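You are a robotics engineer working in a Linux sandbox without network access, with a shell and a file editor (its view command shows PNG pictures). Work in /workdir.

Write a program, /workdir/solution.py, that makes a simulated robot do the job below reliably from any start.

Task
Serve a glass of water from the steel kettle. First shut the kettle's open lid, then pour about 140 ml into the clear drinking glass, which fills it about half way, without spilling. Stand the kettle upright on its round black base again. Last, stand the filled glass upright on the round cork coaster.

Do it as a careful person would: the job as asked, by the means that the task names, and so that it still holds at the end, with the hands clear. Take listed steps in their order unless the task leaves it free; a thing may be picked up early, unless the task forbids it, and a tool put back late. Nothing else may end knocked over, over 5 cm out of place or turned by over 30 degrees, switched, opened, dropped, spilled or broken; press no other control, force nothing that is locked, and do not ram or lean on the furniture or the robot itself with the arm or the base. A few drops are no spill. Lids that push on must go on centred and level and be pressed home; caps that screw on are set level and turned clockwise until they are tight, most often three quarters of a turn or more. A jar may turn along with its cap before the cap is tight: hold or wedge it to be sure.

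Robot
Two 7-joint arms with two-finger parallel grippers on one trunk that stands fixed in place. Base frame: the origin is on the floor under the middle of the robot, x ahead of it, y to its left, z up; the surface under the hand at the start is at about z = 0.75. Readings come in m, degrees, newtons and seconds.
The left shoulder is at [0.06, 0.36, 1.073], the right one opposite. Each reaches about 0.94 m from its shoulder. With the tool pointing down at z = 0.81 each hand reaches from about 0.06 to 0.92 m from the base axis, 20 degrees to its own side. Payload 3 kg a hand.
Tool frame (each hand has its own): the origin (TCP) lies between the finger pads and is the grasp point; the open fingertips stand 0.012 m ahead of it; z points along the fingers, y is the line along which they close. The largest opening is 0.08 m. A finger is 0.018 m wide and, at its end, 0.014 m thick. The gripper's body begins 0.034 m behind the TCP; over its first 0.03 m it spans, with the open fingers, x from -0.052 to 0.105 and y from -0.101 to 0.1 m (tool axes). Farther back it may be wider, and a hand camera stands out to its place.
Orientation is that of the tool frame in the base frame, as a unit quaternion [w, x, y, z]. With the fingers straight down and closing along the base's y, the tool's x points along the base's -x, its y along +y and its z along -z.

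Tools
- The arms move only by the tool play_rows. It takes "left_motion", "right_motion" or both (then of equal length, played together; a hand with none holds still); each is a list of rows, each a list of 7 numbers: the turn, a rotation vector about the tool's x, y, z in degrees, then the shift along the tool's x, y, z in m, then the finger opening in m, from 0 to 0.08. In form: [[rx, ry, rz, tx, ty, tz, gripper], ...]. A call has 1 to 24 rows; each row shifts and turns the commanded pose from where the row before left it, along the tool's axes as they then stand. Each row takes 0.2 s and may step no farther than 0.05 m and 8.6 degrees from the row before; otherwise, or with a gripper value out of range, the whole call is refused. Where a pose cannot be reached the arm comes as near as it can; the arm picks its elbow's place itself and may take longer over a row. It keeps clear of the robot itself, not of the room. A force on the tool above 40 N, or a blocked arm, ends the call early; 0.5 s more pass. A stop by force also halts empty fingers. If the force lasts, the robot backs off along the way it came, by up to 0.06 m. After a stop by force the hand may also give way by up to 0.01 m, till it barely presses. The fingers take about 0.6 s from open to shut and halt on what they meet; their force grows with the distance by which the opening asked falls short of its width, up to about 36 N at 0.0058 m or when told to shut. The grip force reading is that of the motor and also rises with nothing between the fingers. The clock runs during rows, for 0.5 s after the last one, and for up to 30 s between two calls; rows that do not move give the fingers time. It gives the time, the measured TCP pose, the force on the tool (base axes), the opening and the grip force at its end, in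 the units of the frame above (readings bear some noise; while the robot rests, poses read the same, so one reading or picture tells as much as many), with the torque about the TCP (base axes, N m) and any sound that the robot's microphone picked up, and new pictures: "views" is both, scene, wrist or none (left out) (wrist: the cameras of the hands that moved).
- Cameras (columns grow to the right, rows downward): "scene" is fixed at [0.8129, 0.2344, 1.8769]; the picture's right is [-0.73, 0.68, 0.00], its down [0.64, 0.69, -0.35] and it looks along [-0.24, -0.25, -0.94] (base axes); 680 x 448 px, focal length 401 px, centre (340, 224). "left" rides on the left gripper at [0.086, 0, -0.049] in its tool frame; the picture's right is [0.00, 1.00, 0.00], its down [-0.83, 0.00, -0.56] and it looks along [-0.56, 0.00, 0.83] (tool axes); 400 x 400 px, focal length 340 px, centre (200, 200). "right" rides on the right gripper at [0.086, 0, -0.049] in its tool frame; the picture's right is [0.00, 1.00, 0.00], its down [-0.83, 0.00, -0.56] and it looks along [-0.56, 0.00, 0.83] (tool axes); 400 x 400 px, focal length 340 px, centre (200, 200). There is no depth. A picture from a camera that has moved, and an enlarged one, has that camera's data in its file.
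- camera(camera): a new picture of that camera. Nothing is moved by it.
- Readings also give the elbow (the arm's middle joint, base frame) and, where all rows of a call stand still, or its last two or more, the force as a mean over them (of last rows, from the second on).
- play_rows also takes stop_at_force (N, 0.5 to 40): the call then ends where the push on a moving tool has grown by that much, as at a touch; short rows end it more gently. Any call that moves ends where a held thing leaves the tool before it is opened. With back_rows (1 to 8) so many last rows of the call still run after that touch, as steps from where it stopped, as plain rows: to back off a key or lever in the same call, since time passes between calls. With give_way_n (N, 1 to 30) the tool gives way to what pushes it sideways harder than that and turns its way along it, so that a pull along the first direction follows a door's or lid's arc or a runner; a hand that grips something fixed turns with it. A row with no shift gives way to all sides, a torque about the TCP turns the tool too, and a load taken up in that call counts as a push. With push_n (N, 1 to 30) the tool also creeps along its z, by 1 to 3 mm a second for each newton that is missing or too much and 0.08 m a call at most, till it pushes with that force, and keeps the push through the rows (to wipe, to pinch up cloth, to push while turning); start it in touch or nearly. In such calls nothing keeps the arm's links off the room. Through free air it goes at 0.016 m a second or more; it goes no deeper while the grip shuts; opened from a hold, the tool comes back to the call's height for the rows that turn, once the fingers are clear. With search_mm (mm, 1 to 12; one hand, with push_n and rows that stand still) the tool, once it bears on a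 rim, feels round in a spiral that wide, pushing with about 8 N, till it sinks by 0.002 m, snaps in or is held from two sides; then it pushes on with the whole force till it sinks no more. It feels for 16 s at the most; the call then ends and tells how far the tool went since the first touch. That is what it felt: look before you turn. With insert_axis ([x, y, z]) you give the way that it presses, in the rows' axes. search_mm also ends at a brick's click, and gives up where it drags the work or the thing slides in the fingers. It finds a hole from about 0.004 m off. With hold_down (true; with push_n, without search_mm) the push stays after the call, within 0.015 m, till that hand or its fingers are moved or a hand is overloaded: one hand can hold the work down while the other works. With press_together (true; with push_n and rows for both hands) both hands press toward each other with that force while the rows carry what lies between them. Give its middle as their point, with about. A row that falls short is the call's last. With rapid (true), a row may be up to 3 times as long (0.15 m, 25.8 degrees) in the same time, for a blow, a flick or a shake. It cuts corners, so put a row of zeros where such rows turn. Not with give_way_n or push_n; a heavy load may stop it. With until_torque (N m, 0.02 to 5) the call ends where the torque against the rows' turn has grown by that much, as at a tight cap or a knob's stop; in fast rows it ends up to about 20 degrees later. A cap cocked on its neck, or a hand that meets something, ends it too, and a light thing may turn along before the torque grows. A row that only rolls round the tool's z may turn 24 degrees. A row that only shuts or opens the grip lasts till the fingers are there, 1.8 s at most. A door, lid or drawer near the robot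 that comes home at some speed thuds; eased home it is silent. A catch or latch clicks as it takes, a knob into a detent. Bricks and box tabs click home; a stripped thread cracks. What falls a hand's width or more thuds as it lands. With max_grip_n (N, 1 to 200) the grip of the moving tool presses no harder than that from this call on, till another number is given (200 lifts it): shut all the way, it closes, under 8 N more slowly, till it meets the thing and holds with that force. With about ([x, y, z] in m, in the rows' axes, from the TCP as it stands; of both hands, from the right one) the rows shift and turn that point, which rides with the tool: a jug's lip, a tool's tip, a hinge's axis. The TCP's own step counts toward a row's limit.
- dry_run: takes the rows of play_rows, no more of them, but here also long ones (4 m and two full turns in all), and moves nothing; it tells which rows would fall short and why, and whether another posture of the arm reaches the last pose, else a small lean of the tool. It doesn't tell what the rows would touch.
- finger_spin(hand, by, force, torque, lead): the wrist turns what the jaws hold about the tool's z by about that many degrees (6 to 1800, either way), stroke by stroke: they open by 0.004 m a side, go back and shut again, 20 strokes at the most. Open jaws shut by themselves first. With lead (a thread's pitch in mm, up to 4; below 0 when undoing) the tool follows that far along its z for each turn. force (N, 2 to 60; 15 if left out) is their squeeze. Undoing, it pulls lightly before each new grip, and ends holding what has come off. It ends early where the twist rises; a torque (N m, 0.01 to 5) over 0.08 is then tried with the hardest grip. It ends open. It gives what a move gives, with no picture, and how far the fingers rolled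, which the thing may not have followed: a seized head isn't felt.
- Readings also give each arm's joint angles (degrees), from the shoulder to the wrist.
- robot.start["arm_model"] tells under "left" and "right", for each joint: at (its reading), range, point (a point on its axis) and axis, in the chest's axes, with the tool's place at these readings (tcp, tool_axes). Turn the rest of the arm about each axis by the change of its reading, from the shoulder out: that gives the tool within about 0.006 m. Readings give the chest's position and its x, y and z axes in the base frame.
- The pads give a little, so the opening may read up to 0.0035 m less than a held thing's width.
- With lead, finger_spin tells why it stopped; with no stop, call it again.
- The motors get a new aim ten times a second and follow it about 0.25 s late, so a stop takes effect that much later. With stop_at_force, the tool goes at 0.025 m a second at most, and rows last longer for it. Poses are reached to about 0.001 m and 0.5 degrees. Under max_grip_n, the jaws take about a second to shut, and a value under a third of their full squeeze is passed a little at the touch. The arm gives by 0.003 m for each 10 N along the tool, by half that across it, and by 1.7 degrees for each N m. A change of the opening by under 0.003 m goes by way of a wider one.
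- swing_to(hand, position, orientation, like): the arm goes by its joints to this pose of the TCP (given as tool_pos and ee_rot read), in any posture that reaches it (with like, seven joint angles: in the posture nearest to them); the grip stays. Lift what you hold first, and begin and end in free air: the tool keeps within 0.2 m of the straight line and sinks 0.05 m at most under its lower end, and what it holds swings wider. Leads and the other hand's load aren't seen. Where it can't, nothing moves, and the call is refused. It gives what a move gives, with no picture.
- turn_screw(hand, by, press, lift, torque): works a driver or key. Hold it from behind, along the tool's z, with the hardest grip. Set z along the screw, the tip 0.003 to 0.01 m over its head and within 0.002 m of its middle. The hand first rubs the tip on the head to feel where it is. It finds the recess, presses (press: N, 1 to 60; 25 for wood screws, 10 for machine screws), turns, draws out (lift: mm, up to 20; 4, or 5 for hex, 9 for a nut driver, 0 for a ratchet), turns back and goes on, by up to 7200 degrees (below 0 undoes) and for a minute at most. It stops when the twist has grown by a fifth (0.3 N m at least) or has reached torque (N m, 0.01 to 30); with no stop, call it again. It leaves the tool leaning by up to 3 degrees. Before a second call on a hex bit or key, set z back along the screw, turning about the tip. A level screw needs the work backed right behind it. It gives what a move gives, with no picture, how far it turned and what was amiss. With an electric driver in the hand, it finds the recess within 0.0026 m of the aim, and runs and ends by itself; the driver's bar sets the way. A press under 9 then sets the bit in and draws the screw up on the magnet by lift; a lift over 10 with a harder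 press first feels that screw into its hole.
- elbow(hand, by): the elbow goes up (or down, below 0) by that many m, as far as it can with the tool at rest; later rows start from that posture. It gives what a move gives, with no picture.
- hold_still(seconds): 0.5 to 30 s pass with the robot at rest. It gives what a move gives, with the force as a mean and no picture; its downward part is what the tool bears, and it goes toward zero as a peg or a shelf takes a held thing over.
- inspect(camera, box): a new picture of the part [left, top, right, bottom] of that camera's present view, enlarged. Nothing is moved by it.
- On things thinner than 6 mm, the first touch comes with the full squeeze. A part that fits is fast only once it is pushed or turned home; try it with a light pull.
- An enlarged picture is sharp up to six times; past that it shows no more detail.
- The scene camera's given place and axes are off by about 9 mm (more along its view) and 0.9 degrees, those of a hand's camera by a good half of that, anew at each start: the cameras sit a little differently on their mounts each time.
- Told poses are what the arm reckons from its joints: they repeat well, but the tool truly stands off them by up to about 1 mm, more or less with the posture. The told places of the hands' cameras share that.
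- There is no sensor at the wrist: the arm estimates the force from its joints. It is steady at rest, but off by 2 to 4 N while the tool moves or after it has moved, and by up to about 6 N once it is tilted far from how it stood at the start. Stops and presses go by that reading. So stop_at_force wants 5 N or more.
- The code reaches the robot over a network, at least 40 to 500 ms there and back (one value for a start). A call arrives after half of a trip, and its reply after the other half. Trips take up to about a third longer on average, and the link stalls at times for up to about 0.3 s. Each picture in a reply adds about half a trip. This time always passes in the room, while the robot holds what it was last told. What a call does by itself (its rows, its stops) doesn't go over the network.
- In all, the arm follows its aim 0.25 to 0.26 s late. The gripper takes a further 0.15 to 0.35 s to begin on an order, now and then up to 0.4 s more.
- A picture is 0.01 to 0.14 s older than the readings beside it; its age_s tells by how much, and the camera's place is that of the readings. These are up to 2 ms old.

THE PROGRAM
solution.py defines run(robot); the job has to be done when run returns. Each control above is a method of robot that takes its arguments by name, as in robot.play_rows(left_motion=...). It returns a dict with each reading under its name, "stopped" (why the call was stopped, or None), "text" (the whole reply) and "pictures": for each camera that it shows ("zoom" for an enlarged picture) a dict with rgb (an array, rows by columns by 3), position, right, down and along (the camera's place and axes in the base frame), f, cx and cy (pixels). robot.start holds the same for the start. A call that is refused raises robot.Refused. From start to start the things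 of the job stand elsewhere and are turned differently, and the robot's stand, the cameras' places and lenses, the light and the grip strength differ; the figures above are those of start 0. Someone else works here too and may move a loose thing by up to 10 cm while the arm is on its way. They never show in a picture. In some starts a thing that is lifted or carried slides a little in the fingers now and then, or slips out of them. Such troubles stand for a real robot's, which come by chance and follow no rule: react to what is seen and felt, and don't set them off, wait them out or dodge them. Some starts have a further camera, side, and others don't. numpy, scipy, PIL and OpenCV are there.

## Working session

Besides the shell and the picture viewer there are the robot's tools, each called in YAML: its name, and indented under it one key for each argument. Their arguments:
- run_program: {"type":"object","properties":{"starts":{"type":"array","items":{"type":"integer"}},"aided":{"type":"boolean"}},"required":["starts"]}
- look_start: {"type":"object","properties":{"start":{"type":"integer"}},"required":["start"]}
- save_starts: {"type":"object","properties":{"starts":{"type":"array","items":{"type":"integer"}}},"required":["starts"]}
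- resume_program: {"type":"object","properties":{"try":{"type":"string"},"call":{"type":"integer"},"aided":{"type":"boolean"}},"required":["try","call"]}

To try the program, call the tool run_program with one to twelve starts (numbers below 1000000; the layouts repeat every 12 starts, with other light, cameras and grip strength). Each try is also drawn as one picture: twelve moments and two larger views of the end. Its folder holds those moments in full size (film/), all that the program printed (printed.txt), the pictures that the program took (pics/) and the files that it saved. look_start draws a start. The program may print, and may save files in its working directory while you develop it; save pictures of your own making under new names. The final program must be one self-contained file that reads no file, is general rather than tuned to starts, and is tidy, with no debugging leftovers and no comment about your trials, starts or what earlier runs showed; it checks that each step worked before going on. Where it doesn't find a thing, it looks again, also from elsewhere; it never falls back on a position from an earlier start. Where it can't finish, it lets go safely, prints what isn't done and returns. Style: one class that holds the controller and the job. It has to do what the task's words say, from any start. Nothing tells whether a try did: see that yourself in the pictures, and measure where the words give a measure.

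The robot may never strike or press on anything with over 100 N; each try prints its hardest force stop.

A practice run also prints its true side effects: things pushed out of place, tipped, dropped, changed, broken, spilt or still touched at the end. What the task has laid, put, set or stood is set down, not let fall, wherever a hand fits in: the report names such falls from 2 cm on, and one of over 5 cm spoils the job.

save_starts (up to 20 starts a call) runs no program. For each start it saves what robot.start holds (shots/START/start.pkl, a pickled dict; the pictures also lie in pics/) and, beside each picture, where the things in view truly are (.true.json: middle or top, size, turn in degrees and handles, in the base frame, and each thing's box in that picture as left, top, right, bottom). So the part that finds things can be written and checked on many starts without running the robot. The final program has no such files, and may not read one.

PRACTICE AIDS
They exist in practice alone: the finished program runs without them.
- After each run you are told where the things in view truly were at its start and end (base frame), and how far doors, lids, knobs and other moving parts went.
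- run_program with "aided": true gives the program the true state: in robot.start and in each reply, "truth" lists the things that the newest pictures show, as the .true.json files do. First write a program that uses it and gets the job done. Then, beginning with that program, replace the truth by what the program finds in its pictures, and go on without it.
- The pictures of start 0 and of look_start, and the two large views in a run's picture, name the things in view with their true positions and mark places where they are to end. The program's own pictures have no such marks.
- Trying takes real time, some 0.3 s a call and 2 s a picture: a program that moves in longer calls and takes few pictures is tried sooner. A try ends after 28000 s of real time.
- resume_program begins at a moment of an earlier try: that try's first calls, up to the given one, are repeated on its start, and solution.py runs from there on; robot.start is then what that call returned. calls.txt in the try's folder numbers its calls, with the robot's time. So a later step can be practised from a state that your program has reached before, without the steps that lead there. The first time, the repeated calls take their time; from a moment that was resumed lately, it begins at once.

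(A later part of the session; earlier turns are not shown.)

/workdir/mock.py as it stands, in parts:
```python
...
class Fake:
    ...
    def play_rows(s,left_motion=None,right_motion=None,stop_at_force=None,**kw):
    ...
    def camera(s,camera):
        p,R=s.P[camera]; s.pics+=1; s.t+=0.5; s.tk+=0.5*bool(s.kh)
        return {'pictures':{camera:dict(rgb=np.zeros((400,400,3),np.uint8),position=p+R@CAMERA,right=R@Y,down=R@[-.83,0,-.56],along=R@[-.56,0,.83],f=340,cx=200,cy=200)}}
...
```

```bash
cd /workdir && for s in 28 35; do echo "=== $s"; grep -E "glass|scan" runs/020_start$s/trace.txt | grep -vE "pour|water_in" | sed -e 's/bring_glass\///' -e 's/serve_glass\///' | cut -c1-190; done
```

```text
=== 28
   3.3 #3 pic0 left calibrate  TRUE kettle ((0.832, 0.008, 0.858), 0, -93.0) TRUE glass ((0.46, 0.268, 0.8), 0, None)
  17.5 #15 swing l shut_lid/scan_for_kettle/swing [0.5203, 0.2503, 1.2494] F [-0.5, 0.2, -0.7] w 0.0799 
  17.5 #16 pic5 left shut_lid/scan_for_kettle 
  35.0 #26 swing l scan/swing [0.3794, 0.2997, 1.25] F [0.4, 0.8, -0.2] w 0.0796 
  35.0 #27 pic8 left scan 
  37.8 #28 swing l scan/swing [0.4199, -0.0504, 1.2497] F [-0.3, 1.4, 0.1] w 0.0796 
  37.8 #29 pic9 left scan 
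  41.4 #30 swing l hover/swing [0.3781, 0.2708, 1.0095] F [0.3, 0.9, 0.4] w 0.0796 
  41.4 #31 pic10 left hover  TRUE coaster ((0.362, 0.011, 0.753), 0, None)
  42.6 #32 play_ l hover [0.4129, 0.2694, 0.9307] F [0.0, 0.8, 0.7] w 0.0796 
  42.6 #33 pic11 left hover 
  43.9 #34 play_ l hover [0.4142, 0.2677, 0.875] F [-0.4, 0.8, 0.2] w 0.0796 
  43.9 #35 pic12 left hover 
  45.5 #36 play_ l grasp_glass [0.4139, 0.2687, 0.8216] F [-1.0, 0.5, 0.5] w 0.0796 
  47.3 #37 play_ l grasp_glass [0.4594, 0.2692, 0.8202] F [-0.2, 0.2, -0.2] w 0.0796 
  48.7 #38 play_ l grasp_glass/grip [0.4593, 0.2692, 0.8201] F [0.3, 0.1, -0.1] w 0.076 
  49.8 #39 play_ l carry_glass [0.4592, 0.2685, 0.8354] F [0.2, 0.1, -2.5] w 0.076 
  51.3 #40 play_ l carry_glass/shift_glass [0.4606, 0.1978, 0.8356] F [-0.6, 1.1, -3.4] w 0.076 
  53.1 #41 play_ l carry_glass/shift_glass [0.5603, 0.1981, 0.8353] F [-0.1, 0.2, -2.1] w 0.076 
  54.7 #42 play_ l carry_glass/shift_glass [0.6422, 0.1969, 0.8343] F [-0.2, -0.4, -1.7] w 0.076 
  57.2 #43 play_ l set_glass_down [0.6427, 0.197, 0.8202] F [0.8, 0.9, -2.1] w 0.076 STOP stopped in row 8 (left hand): the force on the tool changed by as much as was asked; the commanded p
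  58.6 #44 play_ l set_glass_down/release_glass/grip [0.6427, 0.1971, 0.8203] F [0.9, 0.7, 0.2] w 0.0799 
  60.2 #45 play_ l set_glass_down/release_glass [0.5979, 0.1972, 0.8209] F [-0.2, 0.5, -0.7] w 0.0799 
  61.5 #46 play_ l set_glass_down/release_glass/rise [0.5975, 0.1973, 0.9394] F [0.0, 0.0, 0.0] w 0.0799 
  61.5 #47 pic13 left bring_glass  TRUE glass ((0.643, 0.196, 0.8), 0, None)
  62.6 #48 play_ l rise [0.5981, 0.1975, 0.9695] F [0.5, 0.9, 0.3] w 0.0799 
  86.3       aim_at_glass  (ypr[ 44.9   0.4 111. ] 0.576)
 134.6 #106 swing l scan/swing [0.38, 0.3008, 1.2499] F [-0.5, 0.6, 0.1] w 0.0799 
 134.6 #107 pic36 left scan 
 137.0 #108 swing l scan/swing [0.4202, -0.0501, 1.2495] F [-0.6, 0.0, 0.4] w 0.0799 
 137.0 #109 pic37 left scan 
 139.3 #110 swing l hover/swing [0.5628, 0.1975, 1.0095] F [0.0, 0.1, 0.3] w 0.0799 
 139.3 #111 pic38 left hover 
 140.5 #112 play_ l hover [0.5964, 0.1969, 0.9308] F [0.1, 1.6, 0.1] w 0.0799 
 140.5 #113 pic39 left hover 
 141.8 #114 play_ l hover [0.597, 0.1974, 0.8751] F [-0.4, -0.2, 0.8] w 0.0799 
 141.8 #115 pic40 left hover 
 143.4 #116 play_ l grasp_glass [0.5973, 0.1959, 0.821] F [-1.2, 1.1, -0.4] w 0.0799 
 145.2 #117 play_ l grasp_glass [0.6425, 0.1966, 0.8203] F [-2.4, 0.6, -0.6] w 0.0799 
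 146.6 #118 play_ l grasp_glass/grip [0.6424, 0.1965, 0.8204] F [-2.2, 0.6, -0.6] w 0.076 
 148.4 #119 play_ l carry_glass [0.6423, 0.1964, 0.8411] F [-1.5, 0.4, -3.7] w 0.0779 
 150.4 #120 play_ l set_glass_down [0.6424, 0.1968, 0.8338] F [-0.5, 0.4, -2.3] w 0.0779 STOP stopped in row 7 (left hand): the force on the tool changed by as much as was asked; the command
 151.7 #121 play_ l set_glass_down [0.6424, 0.197, 0.8338] F [-0.2, 0.4, -2.5] w 0.0779 STOP stopped in row 3 (left hand): the force on the tool changed by as much as was asked; the commande
 152.6 #122 play_ l set_glass_down/release_glass/grip [0.6425, 0.1969, 0.834] F [-0.3, 0.3, 0.2] w 0.0799 
 154.4 #123 play_ l set_glass_down/release_glass [0.5982, 0.1959, 0.8337] F [-0.3, 0.7, 0.4] w 0.0799 
 155.6 #124 play_ l set_glass_down/release_glass/rise [0.5974, 0.1956, 0.9399] F [0.6, 0.7, -0.7] w 0.0799 
 155.6 #125 pic41 left bring_glass  TRUE glass ((0.642, 0.197, 0.8), 0, None)
 157.2 #126 swing l hover/swing [0.5615, 0.1979, 1.0103] F [-0.1, 0.8, -0.6] w 0.0799 
 157.2 #127 pic42 left hover 
 158.4 #128 play_ l hover [0.5953, 0.198, 0.9299] F [0.1, 0.3, 2.0] w 0.0799 
 158.4 #129 pic43 left hover 
 159.7 #130 play_ l hover [0.5964, 0.1981, 0.8754] F [-0.6, 1.1, 0.1] w 0.0799 
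 159.7 #131 pic44 left hover 
 161.3 #132 play_ l grasp_glass [0.5974, 0.1974, 0.8202] F [-0.5, 0.5, 0.4] w 0.0799 
 163.1 #133 play_ l grasp_glass [0.6412, 0.1976, 0.821] F [-0.6, 0.9, -0.2] w 0.0799 
 164.7 #134 play_ l grasp_glass/grip [0.6417, 0.1973, 0.8212] F [-0.8, 1.3, 0.1] w 0.076 
 166.1 #135 play_ l carry_glass [0.6416, 0.1973, 0.8406] F [-1.2, 1.6, -4.4] w 0.076 
 168.4 #136 play_ l carry_glass/shift_glass [0.5423, 0.1971, 0.8409] F [1.6, -0.3, 0.1] w 0.0776 
 169.6 #137 play_ l set_glass_down [0.5416, 0.1973, 0.8406] F [0.0, 0.5, -0.1] w 0.0776 STOP stopped in row 3 (left hand): the force on the tool changed by as much as was asked; the commande
 171.0 #138 play_ l set_glass_down [0.5416, 0.1972, 0.8406] F [1.1, 0.9, -0.6] w 0.0776 STOP stopped in row 3 (left hand): the force on the tool changed by as much as was asked; the commande
 171.9 #139 play_ l set_glass_down/release_glass/grip [0.5416, 0.1972, 0.8406] F [0.5, 1.0, -0.6] w 0.0799 
 173.5 #140 play_ l set_glass_down/release_glass [0.4969, 0.1979, 0.8407] F [0.5, 0.6, -0.3] w 0.0799 
 174.7 #141 play_ l set_glass_down/release_glass/rise [0.4968, 0.1976, 0.9392] F [-0.3, -0.2, 0.0] w 0.0799 
 174.7 #142 pic45 left bring_glass  TRUE glass ((0.595, 0.2, 0.8), 0, None)
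 176.3 #143 swing l hover/swing [0.5136, 0.2017, 1.0102] F [0.0, 0.4, 0.0] w 0.0799 
 176.3 #144 pic46 left hover 
 177.6 #145 play_ l hover [0.5485, 0.201, 0.9309] F [-0.8, 1.3, 1.0] w 0.0799 
 177.6 #146 pic47 left hover 
 178.8 #147 play_ l hover [0.5485, 0.2008, 0.8746] F [-0.2, -0.4, 1.0] w 0.0799 
 178.8 #148 pic48 left hover 
 180.2 #149 play_ l grasp_glass [0.549, 0.2003, 0.8202] F [1.1, -0.3, -0.1] w 0.0799 
 182.0 #150 play_ l grasp_glass [0.5938, 0.2008, 0.8205] F [0.1, 0.3, -0.1] w 0.0799 
 183.4 #151 play_ l grasp_glass/grip [0.5939, 0.2006, 0.8206] F [0.4, 0.2, 0.1] w 0.0756 
 184.8 #152 play_ l carry_glass [0.5938, 0.2009, 0.8406] F [-0.3, 1.5, -2.9] w 0.0756 
 186.6 #153 play_ l carry_glass/shift_glass [0.4941, 0.2008, 0.8416] F [0.6, 0.2, -4.2] w 0.0756 
 187.6 #154 play_ l carry_glass/shift_glass [0.4597, 0.2003, 0.8406] F [-0.4, 0.5, -3.8] w 0.0756 
 189.6 #155 play_ l carry_glass/shift_glass [0.4132, 0.1123, 0.8409] F [-0.1, 0.8, -3.6] w 0.0756 
 190.6 #156 play_ l carry_glass/shift_glass [0.3982, 0.0854, 0.8412] F [-0.4, 1.0, -3.7] w 0.0756 
 191.5 #157 play_ l carry_glass/shift_glass [0.3847, 0.0591, 0.8409] F [-0.6, 0.3, -3.0] w 0.0756 
 192.5 #158 play_ l carry_glass/shift_glass [0.3703, 0.0324, 0.8408] F [0.8, -0.5, -3.8] w 0.0756 
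 193.5 #159 play_ l carry_glass/shift_glass [0.3598, 0.0138, 0.8408] F [0.3, 0.0, -4.1] w 0.0756 
 193.5 #160 pic49 left centre_on_coaster  TRUE glass ((0.361, 0.014, 0.821), 0, None)
 195.9 #161 play_ l set_glass_down [0.36, 0.014, 0.8264] F [-0.5, 0.9, -0.2] w 0.0756 
 197.0 #162 play_ l set_glass_down/release_glass/grip [0.3601, 0.0137, 0.8256] F [0.0, 0.5, -0.6] w 0.0799 
 198.8 #163 play_ l set_glass_down/release_glass [0.3142, 0.0139, 0.8257] F [0.8, 1.3, -0.7] w 0.0799 
 200.0 #164 play_ l set_glass_down/release_glass/rise [0.3143, 0.0146, 0.9405] F [-0.1, 0.7, -0.4] w 0.0799 
 200.0 #165 pic50 left bring_glass  TRUE glass ((0.361, 0.014, 0.806), 0, None)
 201.1 #166 play_ l rise [0.3154, 0.0145, 0.9693] F [-1.2, 0.5, -0.5] w 0.0799 
=== 35
   2.9 #3 pic0 left calibrate  TRUE kettle ((0.832, 0.008, 0.858), 0, -93.0) TRUE glass ((0.639, 0.432, 0.8), 0, None)
  17.1 #15 swing l shut_lid/scan_for_kettle/swing [0.5201, 0.2495, 1.2493] F [-1.4, -1.1, 0.1] w 0.08 
  17.1 #16 pic5 left shut_lid/scan_for_kettle 
  36.1 #26 swing l scan/swing [0.3798, 0.3001, 1.25] F [1.0, 0.8, 0.2] w 0.0798 
  36.1 #27 pic8 left scan 
  39.5 #28 swing l hover/swing [0.6334, 0.3509, 1.0098] F [-1.0, -1.5, 0.8] w 0.0798 
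  39.5 #29 pic9 left hover  TRUE coaster ((0.39, 0.104, 0.753), 0, None)
  40.8 #30 play_ l hover [0.6401, 0.3848, 0.9294] F [-0.2, -1.7, 0.7] w 0.0798 
  40.8 #31 pic10 left hover 
  42.0 #32 play_ l hover [0.6395, 0.3848, 0.8763] F [-2.3, -0.2, 1.1] w 0.0798 
  42.0 #33 pic11 left hover  TRUE glass ((0.642, 0.49, 0.8), 0, None)
  43.4 #34 play_ l hover/rise [0.6391, 0.3851, 0.9696] F [-0.1, -1.4, -1.8] w 0.0798 
  46.0 #35 swing l hover/scan/swing [0.38, 0.3001, 1.2506] F [1.1, -1.1, -0.5] w 0.0798 
  46.0 #36 pic12 left hover/scan  TRUE glass ((0.642, 0.492, 0.8), 0, None)
  49.5 #37 swing l draw_out_glass/swing [0.5979, 0.4409, 0.9374] F [-0.6, -0.3, 0.9] w 0.0798 
  51.1 #38 play_ l draw_out_glass [0.5971, 0.4912, 0.8734] F [-0.6, -1.9, 0.4] w 0.0357 
  53.5 #39 play_ l draw_out_glass [0.5975, 0.4903, 0.8383] F [-1.2, -0.2, 1.1] w 0.0357 
  54.8 #40 play_ l draw_out_glass/grip [0.5979, 0.4902, 0.8388] F [1.3, 0.3, 1.6] w 0.0052 
  58.0 #41 play_ l draw_out_glass [0.5962, 0.4119, 0.8477] F [-0.3, 0.8, -4.1] w 0.0049 
  59.6 #42 play_ l draw_out_glass [0.5963, 0.4118, 0.8436] F [-0.7, -0.9, -1.2] w 0.0049 STOP stopped in row 5 (left hand): the force on the tool changed by as much as was asked; the command
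  60.9 #43 play_ l draw_out_glass/grip [0.5964, 0.4118, 0.8437] F [-1.2, -1.6, 0.8] w 0.0357 
  62.1 #44 play_ l draw_out_glass/rise [0.5968, 0.4113, 0.9697] F [0.3, -0.2, 0.0] w 0.0357 
  63.8 #45 play_ l draw_out_glass/grip [0.5967, 0.4111, 0.9697] F [-0.9, -0.1, -0.7] w 0.0798 
  66.9 #46 swing l draw_out_glass/scan/swing [0.3802, 0.3, 1.2505] F [1.8, -0.8, -0.7] w 0.0798 
  66.9 #47 pic13 left draw_out_glass/scan  TRUE glass ((0.625, 0.413, 0.8), 0, None)
  70.4 #48 swing l hover/swing [0.6194, 0.3325, 1.0095] F [-0.5, -1.4, 0.1] w 0.0798 
  70.4 #49 pic14 left hover 
  71.7 #50 play_ l hover [0.6266, 0.3651, 0.9313] F [-1.0, -1.1, 1.6] w 0.0798 
  71.7 #51 pic15 left hover 
  72.9 #52 play_ l hover [0.6248, 0.3666, 0.8743] F [-0.4, 0.6, 0.8] w 0.0798 
  72.9 #53 pic16 left hover 
  74.3 #54 play_ l grasp_glass [0.6261, 0.3676, 0.8215] F [-0.3, 0.0, 0.5] w 0.0798 
  76.0 #55 play_ l grasp_glass [0.6256, 0.4128, 0.8203] F [-0.9, -1.6, -0.1] w 0.0798 
  77.9 #56 play_ l grasp_glass/grip [0.6253, 0.4126, 0.8205] F [0.6, -1.8, -0.8] w 0.0757 
  79.0 #57 play_ l carry_glass [0.6254, 0.4127, 0.8348] F [-0.3, -1.8, -3.4] w 0.0757 
  81.4 #58 play_ l carry_glass/shift_glass [0.6255, 0.3119, 0.8353] F [-1.7, -0.1, 3.6] w 0.0722 
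  83.0 #59 play_ l set_glass_down [0.6261, 0.3121, 0.8271] F [-1.0, -0.8, 1.5] w 0.0 STOP stopped in row 6 (left hand): the held thing left the tool; the commanded pose is now the measured o
  84.5 #60 play_ l set_glass_down/release_glass/grip [0.626, 0.3127, 0.8271] F [-1.6, 0.6, 0.4] w 0.08 
  86.3 #61 play_ l set_glass_down/release_glass [0.6251, 0.2667, 0.8274] F [-0.5, 1.7, 0.3] w 0.08 
  87.4 #62 play_ l set_glass_down/release_glass/rise [0.6252, 0.2676, 0.9403] F [0.7, 0.3, -1.1] w 0.08 
  87.4 #63 pic17 left bring_glass  TRUE glass ((0.628, 0.359, 0.8), 0, None)
  89.2 #64 swing l hover/swing [0.5891, 0.2887, 1.0102] F [0.1, -2.0, -0.7] w 0.08 
  89.2 #65 pic18 left hover 
  90.6 #66 play_ l hover [0.6039, 0.3184, 0.93] F [-0.1, -0.9, 0.9] w 0.08 
  90.6 #67 pic19 left hover 
  91.8 #68 play_ l hover [0.6044, 0.3197, 0.8749] F [-0.7, -0.5, 1.9] w 0.08 
  91.8 #69 pic20 left hover 
  93.2 #70 play_ l grasp_glass [0.6067, 0.3207, 0.821] F [0.0, -1.0, 1.1] w 0.08 
  95.0 #71 play_ l grasp_glass [0.627, 0.3593, 0.8207] F [-1.7, -1.3, 0.1] w 0.08 
  96.8 #72 play_ l grasp_glass/grip [0.6273, 0.3593, 0.8208] F [-0.4, -1.6, 0.3] w 0.076 
  98.0 #73 play_ l carry_glass [0.6272, 0.3591, 0.8346] F [-1.0, -1.3, -2.1] w 0.076 
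  99.8 #74 play_ l carry_glass/shift_glass [0.6277, 0.2594, 0.8355] F [-0.8, -0.1, -2.1] w 0.076 
 101.1 #75 play_ l carry_glass/shift_glass [0.6274, 0.1953, 0.8343] F [-0.1, 1.1, -2.5] w 0.076 
 101.9 #76 play_ l carry_glass/shift_glass [0.6387, 0.1958, 0.8356] F [-0.2, -0.1, -2.7] w 0.076 
 104.5 #77 play_ l set_glass_down [0.639, 0.1959, 0.8216] F [-0.9, 0.1, -1.9] w 0.076 STOP stopped in row 9 (left hand): the force on the tool changed by as much as was asked; the commanded 
 105.9 #78 play_ l set_glass_down/release_glass/grip [0.6391, 0.1959, 0.8216] F [-0.1, -0.2, 0.3] w 0.08 
 107.7 #79 play_ l set_glass_down/release_glass [0.6165, 0.1574, 0.821] F [-0.2, 0.3, 0.9] w 0.08 
 108.8 #80 play_ l set_glass_down/release_glass/rise [0.616, 0.1571, 0.9405] F [-0.1, -0.4, -0.5] w 0.08 
 108.8 #81 pic21 left bring_glass  TRUE glass ((0.639, 0.196, 0.8), 0, None)
 109.8 #82 play_ l rise [0.6169, 0.1566, 0.9702] F [-1.1, -1.1, -0.9] w 0.08 
 133.0       aim_at_glass  (ypr[ 45.   -0.2 110.4] 0.577)
 178.1 #138 swing l scan/swing [0.38, 0.3, 1.2497] F [-0.6, -0.9, 0.3] w 0.08 
 178.1 #139 pic43 left scan 
 180.4 #140 swing l hover/swing [0.5578, 0.1944, 1.0105] F [0.0, 0.0, 0.5] w 0.08 
 180.4 #141 pic44 left hover 
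 181.7 #142 play_ l hover [0.5917, 0.1962, 0.9298] F [-0.3, -0.3, 0.2] w 0.08 
 181.7 #143 pic45 left hover 
 183.0 #144 play_ l hover [0.593, 0.1965, 0.8747] F [-1.7, -1.2, -0.4] w 0.08 
 183.0 #145 pic46 left hover 
 184.4 #146 play_ l grasp_glass [0.593, 0.1967, 0.8208] F [0.6, 0.0, 2.0] w 0.08 
 186.2 #147 play_ l grasp_glass [0.6384, 0.1958, 0.8211] F [-0.5, -0.5, 1.7] w 0.08 
 188.0 #148 play_ l grasp_glass/grip [0.6387, 0.1959, 0.8214] F [-0.5, -1.6, 0.7] w 0.0745 
 189.4 #149 play_ l carry_glass [0.6384, 0.1957, 0.841] F [-0.2, 0.1, -4.6] w 0.0745 
 191.0 #150 play_ l carry_glass/shift_glass [0.5384, 0.197, 0.8405] F [0.4, -0.2, -3.7] w 0.0745 
 192.5 #151 play_ l carry_glass/shift_glass [0.4607, 0.1952, 0.8416] F [-0.2, -0.6, -4.0] w 0.0745 
 193.5 #152 play_ l carry_glass/shift_glass [0.4404, 0.1718, 0.8409] F [-0.1, -0.6, -3.6] w 0.0745 
 194.5 #153 play_ l carry_glass/shift_glass [0.4216, 0.1497, 0.8407] F [0.7, 1.2, -3.0] w 0.0745 
 195.4 #154 play_ l carry_glass/shift_glass [0.402, 0.1271, 0.8407] F [0.5, 0.6, -2.3] w 0.0745 
 196.4 #155 play_ l carry_glass/shift_glass [0.3834, 0.1043, 0.8406] F [-0.9, 1.0, -4.6] w 0.0745 
 196.4 #156 pic47 left centre_on_coaster  TRUE glass ((0.384, 0.104, 0.82), 0, None)
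 197.3 #157 play_ l centre_on_coaster/shift_glass [0.3876, 0.1048, 0.8417] F [-1.3, -0.1, -3.5] w 0.0745 
 197.3 #158 pic48 left centre_on_coaster  TRUE glass ((0.388, 0.105, 0.82), 0, None)
 199.9 #159 play_ l set_glass_down [0.3875, 0.1051, 0.8274] F [-0.9, -1.3, -2.0] w 0.0745 STOP stopped in row 9 (left hand): the force on the tool changed by as much as was asked; the comman
 201.1 #160 play_ l set_glass_down/release_glass/grip [0.3876, 0.1051, 0.8275] F [-1.2, -0.7, 1.1] w 0.08 
 202.8 #161 play_ l set_glass_down/release_glass [0.3431, 0.1046, 0.8273] F [1.1, -0.2, 0.8] w 0.08 
 204.1 #162 play_ l set_glass_down/release_glass/rise [0.3423, 0.105, 0.9403] F [-0.6, -0.3, -1.1] w 0.08 
 204.1 #163 pic49 left bring_glass  TRUE glass ((0.388, 0.105, 0.806), 0, None)
 205.2 #164 play_ l rise [0.343, 0.1051, 0.9696] F [-1.2, 0.4, -0.4] w 0.08 
```

```bash
cd /workdir && ls runs/020_start28 runs/020_start28/film runs/020_start35/film; sed -n 130,142p runs/020_start28/calls.txt | cut -c1-200; for s in 0 29; do echo "=== $s"; grep -E "glass|scan" runs/020_start$s/trace.txt | grep -vE "pour|water_in|hover" | sed -e 's/bring_glass\///' -e 's/serve_glass\///' | cut -c1-170 | head -32; done
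```

```text
runs/020_start28:
calls.txt
data.pkl
film
film.png
log.pkl
pics
printed.txt
solution.py
state.pkl
trace.txt

runs/020_start28/film:
00_0s.png
01_16s.png
02_28s.png
03_47s.png
04_66s.png
05_83s.png
06_95s.png
07_113s.png
08_137s.png
09_163s.png
10_182s.png
11_203s.png

runs/020_start35/film:
00_0s.png
01_20s.png
02_33s.png
03_51s.png
04_70s.png
05_81s.png
06_100s.png
07_114s.png
08_137s.png
09_161s.png
10_180s.png
11_207s.png
130 159.7 s play_rows
131 159.8 s camera
132 161.3 s play_rows
133 163.1 s play_rows
134 164.7 s play_rows
135 166.1 s play_rows
136 168.4 s play_rows
137 169.6 s play_rows
138 171.0 s play_rows
139 171.9 s play_rows
140 173.5 s play_rows
141 174.7 s play_rows
142 174.8 s camera
=== 0
   3.7 #3 pic0 left calibrate  TRUE kettle ((0.832, 0.058, 0.858), 0, -93.0) TRUE glass ((0.755, 0.38, 0.8), 0, None)
  20.1 #15 swing l shut_lid/scan_for_kettle/swing [0.52, 0.25, 1.25] F [-1.4, -0.3, 0.5] w 0.0799 
  20.1 #16 pic5 left shut_lid/scan_for_kettle 
  39.7 #26 swing l scan/swing [0.3795, 0.3004, 1.2499] F [0.3, -0.4, 0.5] w 0.0799 
  39.7 #27 pic8 left scan 
  42.5 #28 swing l scan/swing [0.4201, -0.0507, 1.2498] F [-0.3, -0.4, -1.5] w 0.0799 
  42.5 #29 pic9 left scan 
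  52.4 #36 play_ l grasp_glass [0.7108, 0.379, 0.8202] F [-1.2, 0.3, 1.1] w 0.0799 
  54.3 #37 play_ l grasp_glass [0.7552, 0.3797, 0.8212] F [-1.2, -0.6, -1.1] w 0.0799 
  56.0 #38 play_ l grasp_glass/grip [0.7562, 0.3802, 0.8215] F [-0.8, -0.9, -1.1] w 0.0755 
  57.4 #39 play_ l carry_glass [0.7561, 0.3798, 0.8343] F [0.1, -0.5, -2.6] w 0.0755 
  59.8 #40 play_ l carry_glass/shift_glass [0.6567, 0.3805, 0.8372] F [2.4, -0.8, 5.0] w 0.0773 
  61.2 #41 play_ l set_glass_down [0.6564, 0.3806, 0.8369] F [0.8, -0.4, 0.9] w 0.0773 STOP stopped in row 3 (left hand): the force on the tool changed by as much as was 
  62.6 #42 play_ l set_glass_down [0.6564, 0.3806, 0.8367] F [-1.1, -1.0, 0.8] w 0.0773 STOP stopped in row 3 (left hand): the force on the tool changed by as much as was
  63.8 #43 play_ l set_glass_down/release_glass/grip [0.6564, 0.3809, 0.8362] F [-0.6, -0.9, 0.2] w 0.0799 
  65.7 #44 play_ l set_glass_down/release_glass [0.6108, 0.3798, 0.8367] F [1.0, 0.2, -0.5] w 0.0799 
  67.8 #45 play_ l set_glass_down/release_glass/rise [0.6116, 0.3792, 0.9399] F [0.7, -1.0, -0.3] w 0.0799 
  67.8 #46 pic13 left bring_glass  TRUE glass ((0.665, 0.383, 0.8), 0, None)
  74.6 #53 play_ l grasp_glass [0.6206, 0.3831, 0.8213] F [-0.2, -0.3, 1.1] w 0.0799 
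  77.2 #54 play_ l grasp_glass [0.6645, 0.3829, 0.8212] F [-1.0, -0.2, -0.5] w 0.0799 
  79.2 #55 play_ l grasp_glass/grip [0.6637, 0.3834, 0.8212] F [-0.7, -1.4, 0.1] w 0.0762 
  80.5 #56 play_ l carry_glass [0.6638, 0.3829, 0.8345] F [0.0, -0.2, -4.1] w 0.0762 
  81.5 #57 play_ l carry_glass/shift_glass [0.6447, 0.3839, 0.8352] F [1.1, -0.8, -3.2] w 0.0762 
  83.4 #58 play_ l carry_glass/shift_glass [0.6452, 0.2839, 0.8342] F [0.0, 0.8, -1.0] w 0.0762 
  84.7 #59 play_ l carry_glass/shift_glass [0.6447, 0.2433, 0.8351] F [0.8, -0.9, -2.5] w 0.0762 
  87.6 #60 play_ l set_glass_down [0.6445, 0.243, 0.8214] F [1.6, -0.7, -1.2] w 0.0762 STOP stopped in row 9 (left hand): the force on the tool changed by as much as was 
  89.2 #61 play_ l set_glass_down/release_glass/grip [0.6446, 0.2429, 0.8214] F [1.3, -1.1, 0.9] w 0.0799 
  91.2 #62 play_ l set_glass_down/release_glass [0.6, 0.2427, 0.8214] F [1.0, -0.8, 1.0] w 0.0799 
  92.5 #63 play_ l set_glass_down/release_glass/rise [0.5993, 0.2433, 0.9401] F [-0.4, -1.1, -0.1] w 0.0799 
  92.5 #64 pic17 left bring_glass  TRUE glass ((0.646, 0.243, 0.8), 0, None)
  94.0 #65 play_ l rise [0.6002, 0.2429, 0.9692] F [-0.5, 0.8, 0.1] w 0.0799 
 119.0       aim_at_glass  (ypr[4.500e+01 1.000e-01 1.112e+02] 0.636)
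=== 29
   3.6 #3 pic0 left calibrate  TRUE kettle ((0.882, 0.008, 0.858), 0, -93.0) TRUE glass ((0.496, 0.009, 0.8), 0, None)
  19.6 #15 swing l shut_lid/scan_for_kettle/swing [0.5198, 0.25, 1.2499] F [1.2, 0.8, -0.1] w 0.08 
  19.6 #16 pic5 left shut_lid/scan_for_kettle 
  39.6 #26 swing l scan/swing [0.3794, 0.3, 1.25] F [1.9, -0.2, 0.9] w 0.08 
  39.6 #27 pic8 left scan 
  42.5 #28 swing l scan/swing [0.4203, -0.0504, 1.2502] F [1.9, 1.7, 0.6] w 0.08 
  42.5 #29 pic9 left scan 
  50.5 #36 play_ l grasp_glass [0.4525, 0.0086, 0.821] F [1.7, 0.7, 0.7] w 0.08 
  52.4 #37 play_ l grasp_glass [0.4973, 0.0095, 0.8204] F [3.5, 1.2, -0.9] w 0.08 
  54.0 #38 play_ l grasp_glass/grip [0.4973, 0.0092, 0.8205] F [3.3, 1.1, -0.9] w 0.076 
  55.3 #39 play_ l carry_glass [0.497, 0.0098, 0.8351] F [1.8, 1.0, -3.0] w 0.076 
  57.2 #40 play_ l carry_glass/shift_glass [0.4972, 0.1092, 0.8351] F [2.0, 1.0, -2.9] w 0.076 
  59.4 #41 play_ l carry_glass/shift_glass [0.4977, 0.1965, 0.8354] F [1.1, -0.6, 2.0] w 0.0782 
  60.6 #42 play_ l set_glass_down [0.4978, 0.1968, 0.8354] F [0.4, 0.9, 1.1] w 0.0782 STOP stopped in row 3 (left hand): the force on the tool changed by as much as was a
  61.8 #43 play_ l set_glass_down [0.4978, 0.1966, 0.8354] F [1.7, 0.9, 0.6] w 0.0782 STOP stopped in row 3 (left hand): the force on the tool changed by as much as was a
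  63.4 #44 play_ l set_glass_down/release_glass/grip [0.4978, 0.1967, 0.8354] F [2.6, 1.0, -0.3] w 0.08 
  65.3 #45 play_ l set_glass_down/release_glass [0.4523, 0.1965, 0.8355] F [0.9, 2.7, -1.0] w 0.08 
  66.6 #46 play_ l set_glass_down/release_glass/rise [0.4516, 0.1968, 0.9389] F [1.5, 1.3, -2.0] w 0.08 
  66.6 #47 pic13 left bring_glass  TRUE glass ((0.496, 0.196, 0.8), 0, None)
  73.5 #54 play_ l grasp_glass [0.452, 0.1968, 0.8213] F [1.5, 0.9, 0.8] w 0.08 
  75.4 #55 play_ l grasp_glass [0.4974, 0.1962, 0.8209] F [-0.3, -0.3, -0.3] w 0.08 
  76.9 #56 play_ l grasp_glass/grip [0.4977, 0.1962, 0.8209] F [-0.5, -0.2, -0.5] w 0.076 
  78.2 #57 play_ l carry_glass [0.4972, 0.1963, 0.8342] F [1.3, 1.5, -3.6] w 0.076 
  80.1 #58 play_ l carry_glass/shift_glass [0.5978, 0.1957, 0.835] F [0.6, -0.1, -2.0] w 0.076 
  81.8 #59 play_ l carry_glass/shift_glass [0.6965, 0.1967, 0.8356] F [0.7, 2.2, -2.7] w 0.076 
  84.3 #60 play_ l set_glass_down [0.6971, 0.1968, 0.8213] F [1.2, 1.0, -0.2] w 0.076 
  86.0 #61 play_ l set_glass_down/release_glass/grip [0.6966, 0.1969, 0.8213] F [1.1, 1.0, -1.8] w 0.08 
  87.7 #62 play_ l set_glass_down/release_glass [0.6524, 0.1963, 0.8188] F [0.1, 1.6, 1.0] w 0.08 
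  89.0 #63 play_ l set_glass_down/release_glass/rise [0.6525, 0.1961, 0.9405] F [-0.7, 0.8, -0.3] w 0.08 
  89.0 #64 pic17 left bring_glass  TRUE glass ((0.695, 0.197, 0.8), 0, None)
  90.3 #65 play_ l rise [0.6525, 0.1961, 0.97] F [1.8, 0.8, 0.1] w 0.08 
 115.5       aim_at_glass  (ypr[ 45.1   0.4 111.4] 0.596)
```

View /workdir/runs/020_start35/film/05_81s.png

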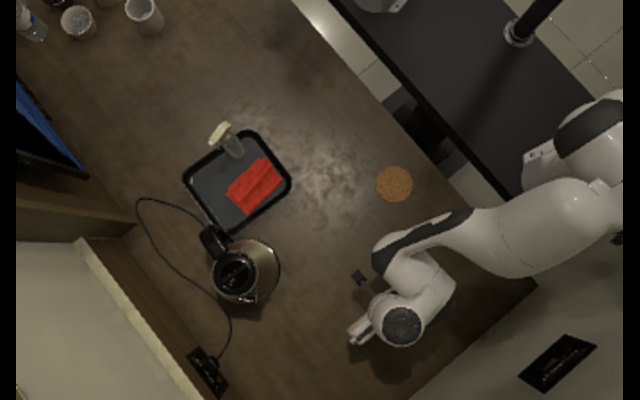

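```bash
cd /workdir && cat > solution.py <<'E'
import numpy as np
def run(robot):
    def look(tag):
        o=robot.camera(camera='left')
        print(tag,[(t['centre'],t.get('tilt')) for t in o.get('truth') or [] if t['name']=='glass'])
    def play(tag,rows,**k):
        o=robot.play_rows(left_motion=rows,**k)
        print(tag,o['left_tool_pos'],o['left_force'],o['left_ft_torque'],o['left_grip_width'],o['stopped'],[l for l in o['text'].splitlines() if 'heard' in l]); look('   ')
    s=robot.start
    print(s['left_tool_pos'],s['left_force'],s['left_ft_torque'],s['left_grip_width'])
    look('start')
    play('still',[[0,0,0,0,0,0,0.0]]*2)
    for i in range(2): play('down',[[0,0,0,0,0,0.002,0.0]]*7,stop_at_force=6)
    play('open',[[0,0,0,0,0,0,0.08]]*2,max_grip_n=200)
    play('back',[[0,0,0,0.009,0,0,0.08]]*5)
E
```

```text
(no output)
```

resume_program:
  try: "020_start35"
  call: 58
  aided: true

```text
start 35: the program ran to its end; ended at 89 s after 11 calls; force stops 0; side effects: none; picture: runs/021_start35/film.png
truly, at the start (base frame, m): kettle lid middle [0.832, 0.001, 0.996], turned to 79.9 degrees (shut 0.0, open 80.0); kettle middle [0.832, 0.008, 0.858], turned -93.0 degrees; glass middle [0.639, 0.432, 0.8], turned -120.0 degrees; coaster top [0.39, 0.104, 0.756], turned 172.0 degrees; wall socket switch middle [0.419, 0.541, 1.076], turned to 0.0 degrees (shut 0.0, open 14.0); spray trigger middle [0.686, -0.23, 0.917], turned to -0.0 degrees (shut 0.0, open 20.0); kettle switch middle [0.828, -0.066, 0.947], turned to 0.0 degrees (shut 0.0, open 14.0); spray bottle middle [0.665, -0.236, 0.853], turned -165.0 degrees; coiled cord middle [0.773, 0.491, 1.014]; red cloth middle [0.682, -0.131, 0.761], its own corners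 [[0.625, -0.186, 0.756], [0.609, -0.174, 0.757], [0.744, -0.171, 0.759], [0.758, -0.164, 0.756]], 43% lying open; tray middle [0.71, -0.167, 0.759], turned -93.0 degrees
truly, at the end (base frame, m): kettle lid middle [0.834, 0.035, 0.942], turned to -0.0 degrees (shut 0.0, open 80.0); kettle middle [0.832, 0.008, 0.858], turned -93.0 degrees; glass middle [0.626, 0.36, 0.8], turned -117.0 degrees; coaster top [0.39, 0.104, 0.756], turned 172.0 degrees; coaster middle [0.39, 0.104, 0.753], turned 172.0 degrees; kettle base middle [0.834, 0.035, 0.762], turned -93.0 degrees; kettle switch middle [0.828, -0.066, 0.947], turned to 0.0 degrees (shut 0.0, open 14.0); red cloth middle [0.682, -0.131, 0.761], its own corners [[0.625, -0.186, 0.756], [0.609, -0.174, 0.757], [0.744, -0.171, 0.759], [0.758, -0.164, 0.756]], 43% lying open; kettle plug middle [1.029, 0.159, 0.82], turned -90.0 degrees; kettle socket switch middle [1.041, 0.198, 0.824], turned to 14.0 degrees (shut 0.0, open 14.0); wall socket switch middle [0.419, 0.541, 1.076], turned to 0.0 degrees (shut 0.0, open 14.0); tray middle [0.71, -0.167, 0.759], turned -93.0 degrees
truly, parts that move: kettle lid turns from 0 (shut) to 80 (open) degrees: 79.9 at the start, -0 to 79.9 on the way, -0 at the end; wall socket switch turns from 0 (shut) to 14 (open) degrees: 0 at the start, 0 to 0 on the way, 0 at the end; spray trigger turns from 0 (shut) to 20 (open) degrees: -0 at the start, -0 to -0 on the way, -0 at the end; kettle switch turns from 0 (shut) to 14 (open) degrees: 0 at the start, 0 to 0 on the way, 0 at the end; kettle socket switch turns from 0 (shut) to 14 (open) degrees: 14 at the start, 14 to 14 on the way, 14 at the end
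[0.6254, 0.3118, 0.8353] [-1.7, -0.1, 3.6] [-0.01, 0.19, 0.32] 0.0722
start [([0.625, 0.344, 0.805], 15)]
still [0.6255, 0.3121, 0.8353] [-1.5, -0.4, 3.1] [-0.02, 0.17, 0.31] 0.0722 None []
    [([0.625, 0.344, 0.805], 15)]
down [0.6255, 0.312, 0.8279] [-2.0, -1.1, 0.9] [0.13, -0.12, 0.31] 0.0 stopped in row 5 (left hand): the held thing left the tool; the commanded pose is now the measured one []
    [([0.627, 0.36, 0.8], 0)]
down [0.625, 0.3122, 0.8274] [-0.3, -1.2, 1.0] [0.12, 0.0, 0.18] 0.0 stopped in row 4 (left hand): the force on the tool changed by as much as was asked; the commanded pose now lies on the row's line, as far along as the tool got []
    [([0.627, 0.36, 0.8], 0)]
open [0.6249, 0.3124, 0.8273] [-0.5, 0.2, 0.0] [0.05, -0.01, 0.18] 0.08 None []
    [([0.626, 0.36, 0.8], 0)]
back [0.6251, 0.2673, 0.8266] [-0.3, -0.5, -0.1] [0.21, -0.13, 0.08] 0.08 None []
    [([0.626, 0.36, 0.8], 0)]
```

resume_program:
  try: "020_start28"
  call: 136
  aided: true

```text
start 28: the program ran to its end; ended at 175 s after 11 calls; force stops 0; side effects: none; picture: runs/022_start28/film.png
truly, at the start (base frame, m): kettle lid middle [0.832, 0.001, 0.996], turned to 79.9 degrees (shut 0.0, open 80.0); kettle middle [0.832, 0.008, 0.858], turned -93.0 degrees; glass middle [0.46, 0.268, 0.8], turned 42.0 degrees; coaster top [0.362, 0.011, 0.756], turned -163.0 degrees; spray trigger middle [0.686, -0.23, 0.917], turned to -0.0 degrees (shut 0.0, open 20.0)
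truly, at the end (base frame, m): kettle lid middle [0.832, 0.04, 0.942], turned to -0.0 degrees (shut 0.0, open 80.0); kettle middle [0.832, 0.013, 0.858], turned -91.0 degrees; glass middle [0.594, 0.201, 0.8], turned 59.0 degrees; coaster top [0.362, 0.011, 0.756], turned -163.0 degrees; coaster middle [0.362, 0.011, 0.753], turned -163.0 degrees; kettle base middle [0.834, 0.036, 0.762], turned -93.0 degrees; red cloth middle [0.682, -0.13, 0.761], its own corners [[0.625, -0.185, 0.756], [0.609, -0.174, 0.757], [0.744, -0.17, 0.759], [0.758, -0.163, 0.756]], 43% lying open; tray middle [0.71, -0.166, 0.759], turned -92.0 degrees; kettle switch middle [0.83, -0.062, 0.947], turned to 0.0 degrees (shut 0.0, open 14.0)
truly, parts that move: kettle lid turns from 0 (shut) to 80 (open) degrees: 79.9 at the start, -0 to 79.9 on the way, -0 at the end; spray trigger turns from 0 (shut) to 20 (open) degrees: -0 at the start, -0 to -0 on the way, -0 at the end; kettle switch turns from 0 (shut) to 14 (open) degrees: 0 at the start, 0 to 0 on the way, 0 at the end; kettle socket switch turns from 0 (shut) to 14 (open) degrees: 14 at the start, 14 to 14 on the way, 14 at the end
[0.542, 0.1971, 0.8407] [1.6, -0.3, 0.1] [-0.09, -0.08, 0.01] 0.0776
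start [([0.57, 0.198, 0.807], 25)]
still [0.5419, 0.1972, 0.8407] [1.5, -0.3, 0.4] [-0.13, -0.1, 0.01] 0.0776 None []
    [([0.57, 0.198, 0.807], 25)]
down [0.5414, 0.1973, 0.8407] [0.8, 0.3, 0.4] [-0.17, 0.15, -0.03] 0.0776 stopped in row 3 (left hand): the force on the tool changed by as much as was asked; the commanded pose now lies on the row's line, as far along as the tool got []
    [([0.569, 0.198, 0.807], 25)]
down [0.5414, 0.1972, 0.8407] [0.6, 0.6, -0.3] [-0.1, -0.05, -0.03] 0.0776 stopped in row 3 (left hand): the force on the tool changed by as much as was asked; the commanded pose now lies on the row's line, as far along as the tool got []
    [([0.569, 0.198, 0.807], 25)]
open [0.5414, 0.1971, 0.8407] [0.4, 0.5, -0.5] [-0.04, -0.04, -0.04] 0.0799 None []
    [([0.594, 0.201, 0.8], 0)]
back [0.4969, 0.1979, 0.8405] [0.3, 0.1, 0.3] [0.12, -0.05, 0.03] 0.0799 None []
    [([0.594, 0.201, 0.8], 0)]
```

```bash
cd /workdir; grep -E "TRUE|scan/|find_round" runs/020_start26/trace.txt | cut -c1-170 | head -70
```

```text
   3.3 #3 pic0 left calibrate  TRUE kettle ((0.832, 0.058, 0.858), 0, -93.0) TRUE glass ((0.577, 0.441, 0.8), 0, None)
  22.2 #18 pic6 left shut_lid/look_at_lid  TRUE coaster ((0.519, 0.217, 0.753), 0, None)
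  38.6 #26 swing l scan/swing [0.3805, 0.3007, 1.2496] F [1.2, -0.2, 1.0] w 0.0801 
  38.6       find_round rim_score ([0.5765 0.4425 0.75  ] 0.857)
  38.6       find_round cork_score ([0.5177 0.219  0.75  ] 0.649)
  42.2       find_round rim_score ([0.5786 0.4409 0.75  ] 0.602)
  43.5       find_round rim_score ([0.5787 0.4406 0.75  ] 0.541)
  44.9 #33 pic11 left bring_glass/hover  TRUE glass ((0.522, 0.503, 0.8), 0, None)
  44.9       find_round rim_score ([0.5895 0.3888 0.75  ] 0.230)
  49.1 #35 swing l bring_glass/hover/scan/swing [0.3803, 0.3003, 1.25] F [-0.1, -0.3, -0.4] w 0.0801 
  49.1 #36 pic12 left bring_glass/hover/scan  TRUE glass ((0.513, 0.514, 0.8), 0, None)
  49.1       find_round rim_score ([0.5127 0.5157 0.75  ] 0.801)
  73.2 #46 swing l bring_glass/draw_out_glass/scan/swing [0.3803, 0.2996, 1.2497] F [0.0, 0.4, 0.8] w 0.0797 
  73.2 #47 pic13 left bring_glass/draw_out_glass/scan  TRUE glass ((0.524, 0.439, 0.8), 0, None)
  73.2       find_round rim_score ([0.5229 0.4411 0.75  ] 0.864)
  76.6       find_round rim_score ([0.525  0.4387 0.75  ] 0.621)
  78.2       find_round rim_score ([0.5255 0.4388 0.75  ] 0.574)
  79.6       find_round rim_score ([0.5248 0.4389 0.75  ] 0.534)
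  99.4 #67 pic17 left bring_glass  TRUE glass ((0.643, 0.247, 0.8), 0, None)
  99.4       find_round rim_score ([0.6433 0.246  0.75  ] 0.765)
 125.7 #81 pic20 left pour  TRUE kettle ((0.66, 0.085, 0.951), 20, -86.0)
 125.7 #82 pic21 zoom pour/zoom_on_glass  TRUE kettle ((0.66, 0.084, 0.951), 20, -86.0)
 128.5 #84 pic22 left pour  TRUE kettle ((0.656, 0.118, 0.94), 53, -85.0)
 129.7 #86 pic23 zoom pour/zoom_on_glass  TRUE kettle ((0.655, 0.118, 0.938), 55, -83.0)
 131.5 #89 pic25 zoom pour/measure/zoom_on_glass  TRUE kettle ((0.654, 0.122, 0.938), 58, -81.0)
 132.9 #91 pic26 zoom pour/measure/zoom_on_glass  TRUE kettle ((0.654, 0.126, 0.937), 61, -82.0)
 134.6 #93 pic27 zoom pour/measure/zoom_on_glass  TRUE kettle ((0.654, 0.128, 0.941), 64, -82.0)
 136.0 #95 pic28 zoom pour/measure/zoom_on_glass  TRUE kettle ((0.654, 0.131, 0.947), 67, -81.0)
 137.7 #97 pic29 zoom pour/measure/zoom_on_glass  TRUE kettle ((0.654, 0.136, 0.952), 70, -80.0)
 139.1 #99 pic30 zoom pour/measure/zoom_on_glass  TRUE kettle ((0.653, 0.14, 0.957), 72, -80.0)
 140.7 #101 pic31 zoom pour/measure/zoom_on_glass  TRUE kettle ((0.653, 0.143, 0.962), 76, -80.0)
 142.0 #103 pic32 zoom pour/measure/zoom_on_glass  TRUE kettle ((0.652, 0.147, 0.965), 78, -78.0)
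 143.2 #105 pic33 zoom pour/measure/zoom_on_glass  TRUE kettle ((0.653, 0.15, 0.967), 79, -77.0)
 144.5 #107 pic34 zoom pour/measure/zoom_on_glass  TRUE kettle ((0.651, 0.152, 0.969), 80, -76.0)
 145.5 #109 pic35 zoom pour/measure/zoom_on_glass  TRUE kettle ((0.652, 0.153, 0.97), 81, -78.0)
 147.1 #111 pic36 zoom pour/measure/zoom_on_glass  TRUE kettle ((0.653, 0.14, 0.958), 73, -79.0)
 155.3 #115 pic37 left put_kettle_back/seat_kettle  TRUE kettle ((0.831, 0.057, 0.979), 3, -93.0)
 155.3       find_round base_score ([0.834  0.0911 0.75  ] 0.716)
 168.7 #122 pic38 left put_kettle_back  TRUE kettle ((0.832, 0.063, 0.858), 0, -92.0)
 174.8 #124 swing l serve_glass/scan/swing [0.3798, 0.2996, 1.2498] F [0.7, 0.1, 0.8] w 0.0801 
 174.8       find_round cork_score ([0.5179 0.2193 0.75  ] 0.648)
 177.3       find_round rim_score ([0.6422 0.2478 0.75  ] 0.930)
 178.8       find_round rim_score ([0.6423 0.2476 0.75  ] 0.840)
 180.2       find_round rim_score ([0.6424 0.247  0.75  ] 0.561)
 192.1 #141 pic43 left serve_glass/bring_glass/centre_on_coaster  TRUE glass ((0.519, 0.219, 0.821), 0, None)
 192.1       find_round cork_score ([0.5182 0.2176 0.75  ] 0.440)
 199.6 #146 pic44 left serve_glass/bring_glass  TRUE glass ((0.519, 0.22, 0.806), 0, None)
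 199.6       find_round cork_score ([0.5175 0.2176 0.75  ] 0.482)
 199.6       find_round rim_score ([0.5194 0.2202 0.756 ] 0.882)
```

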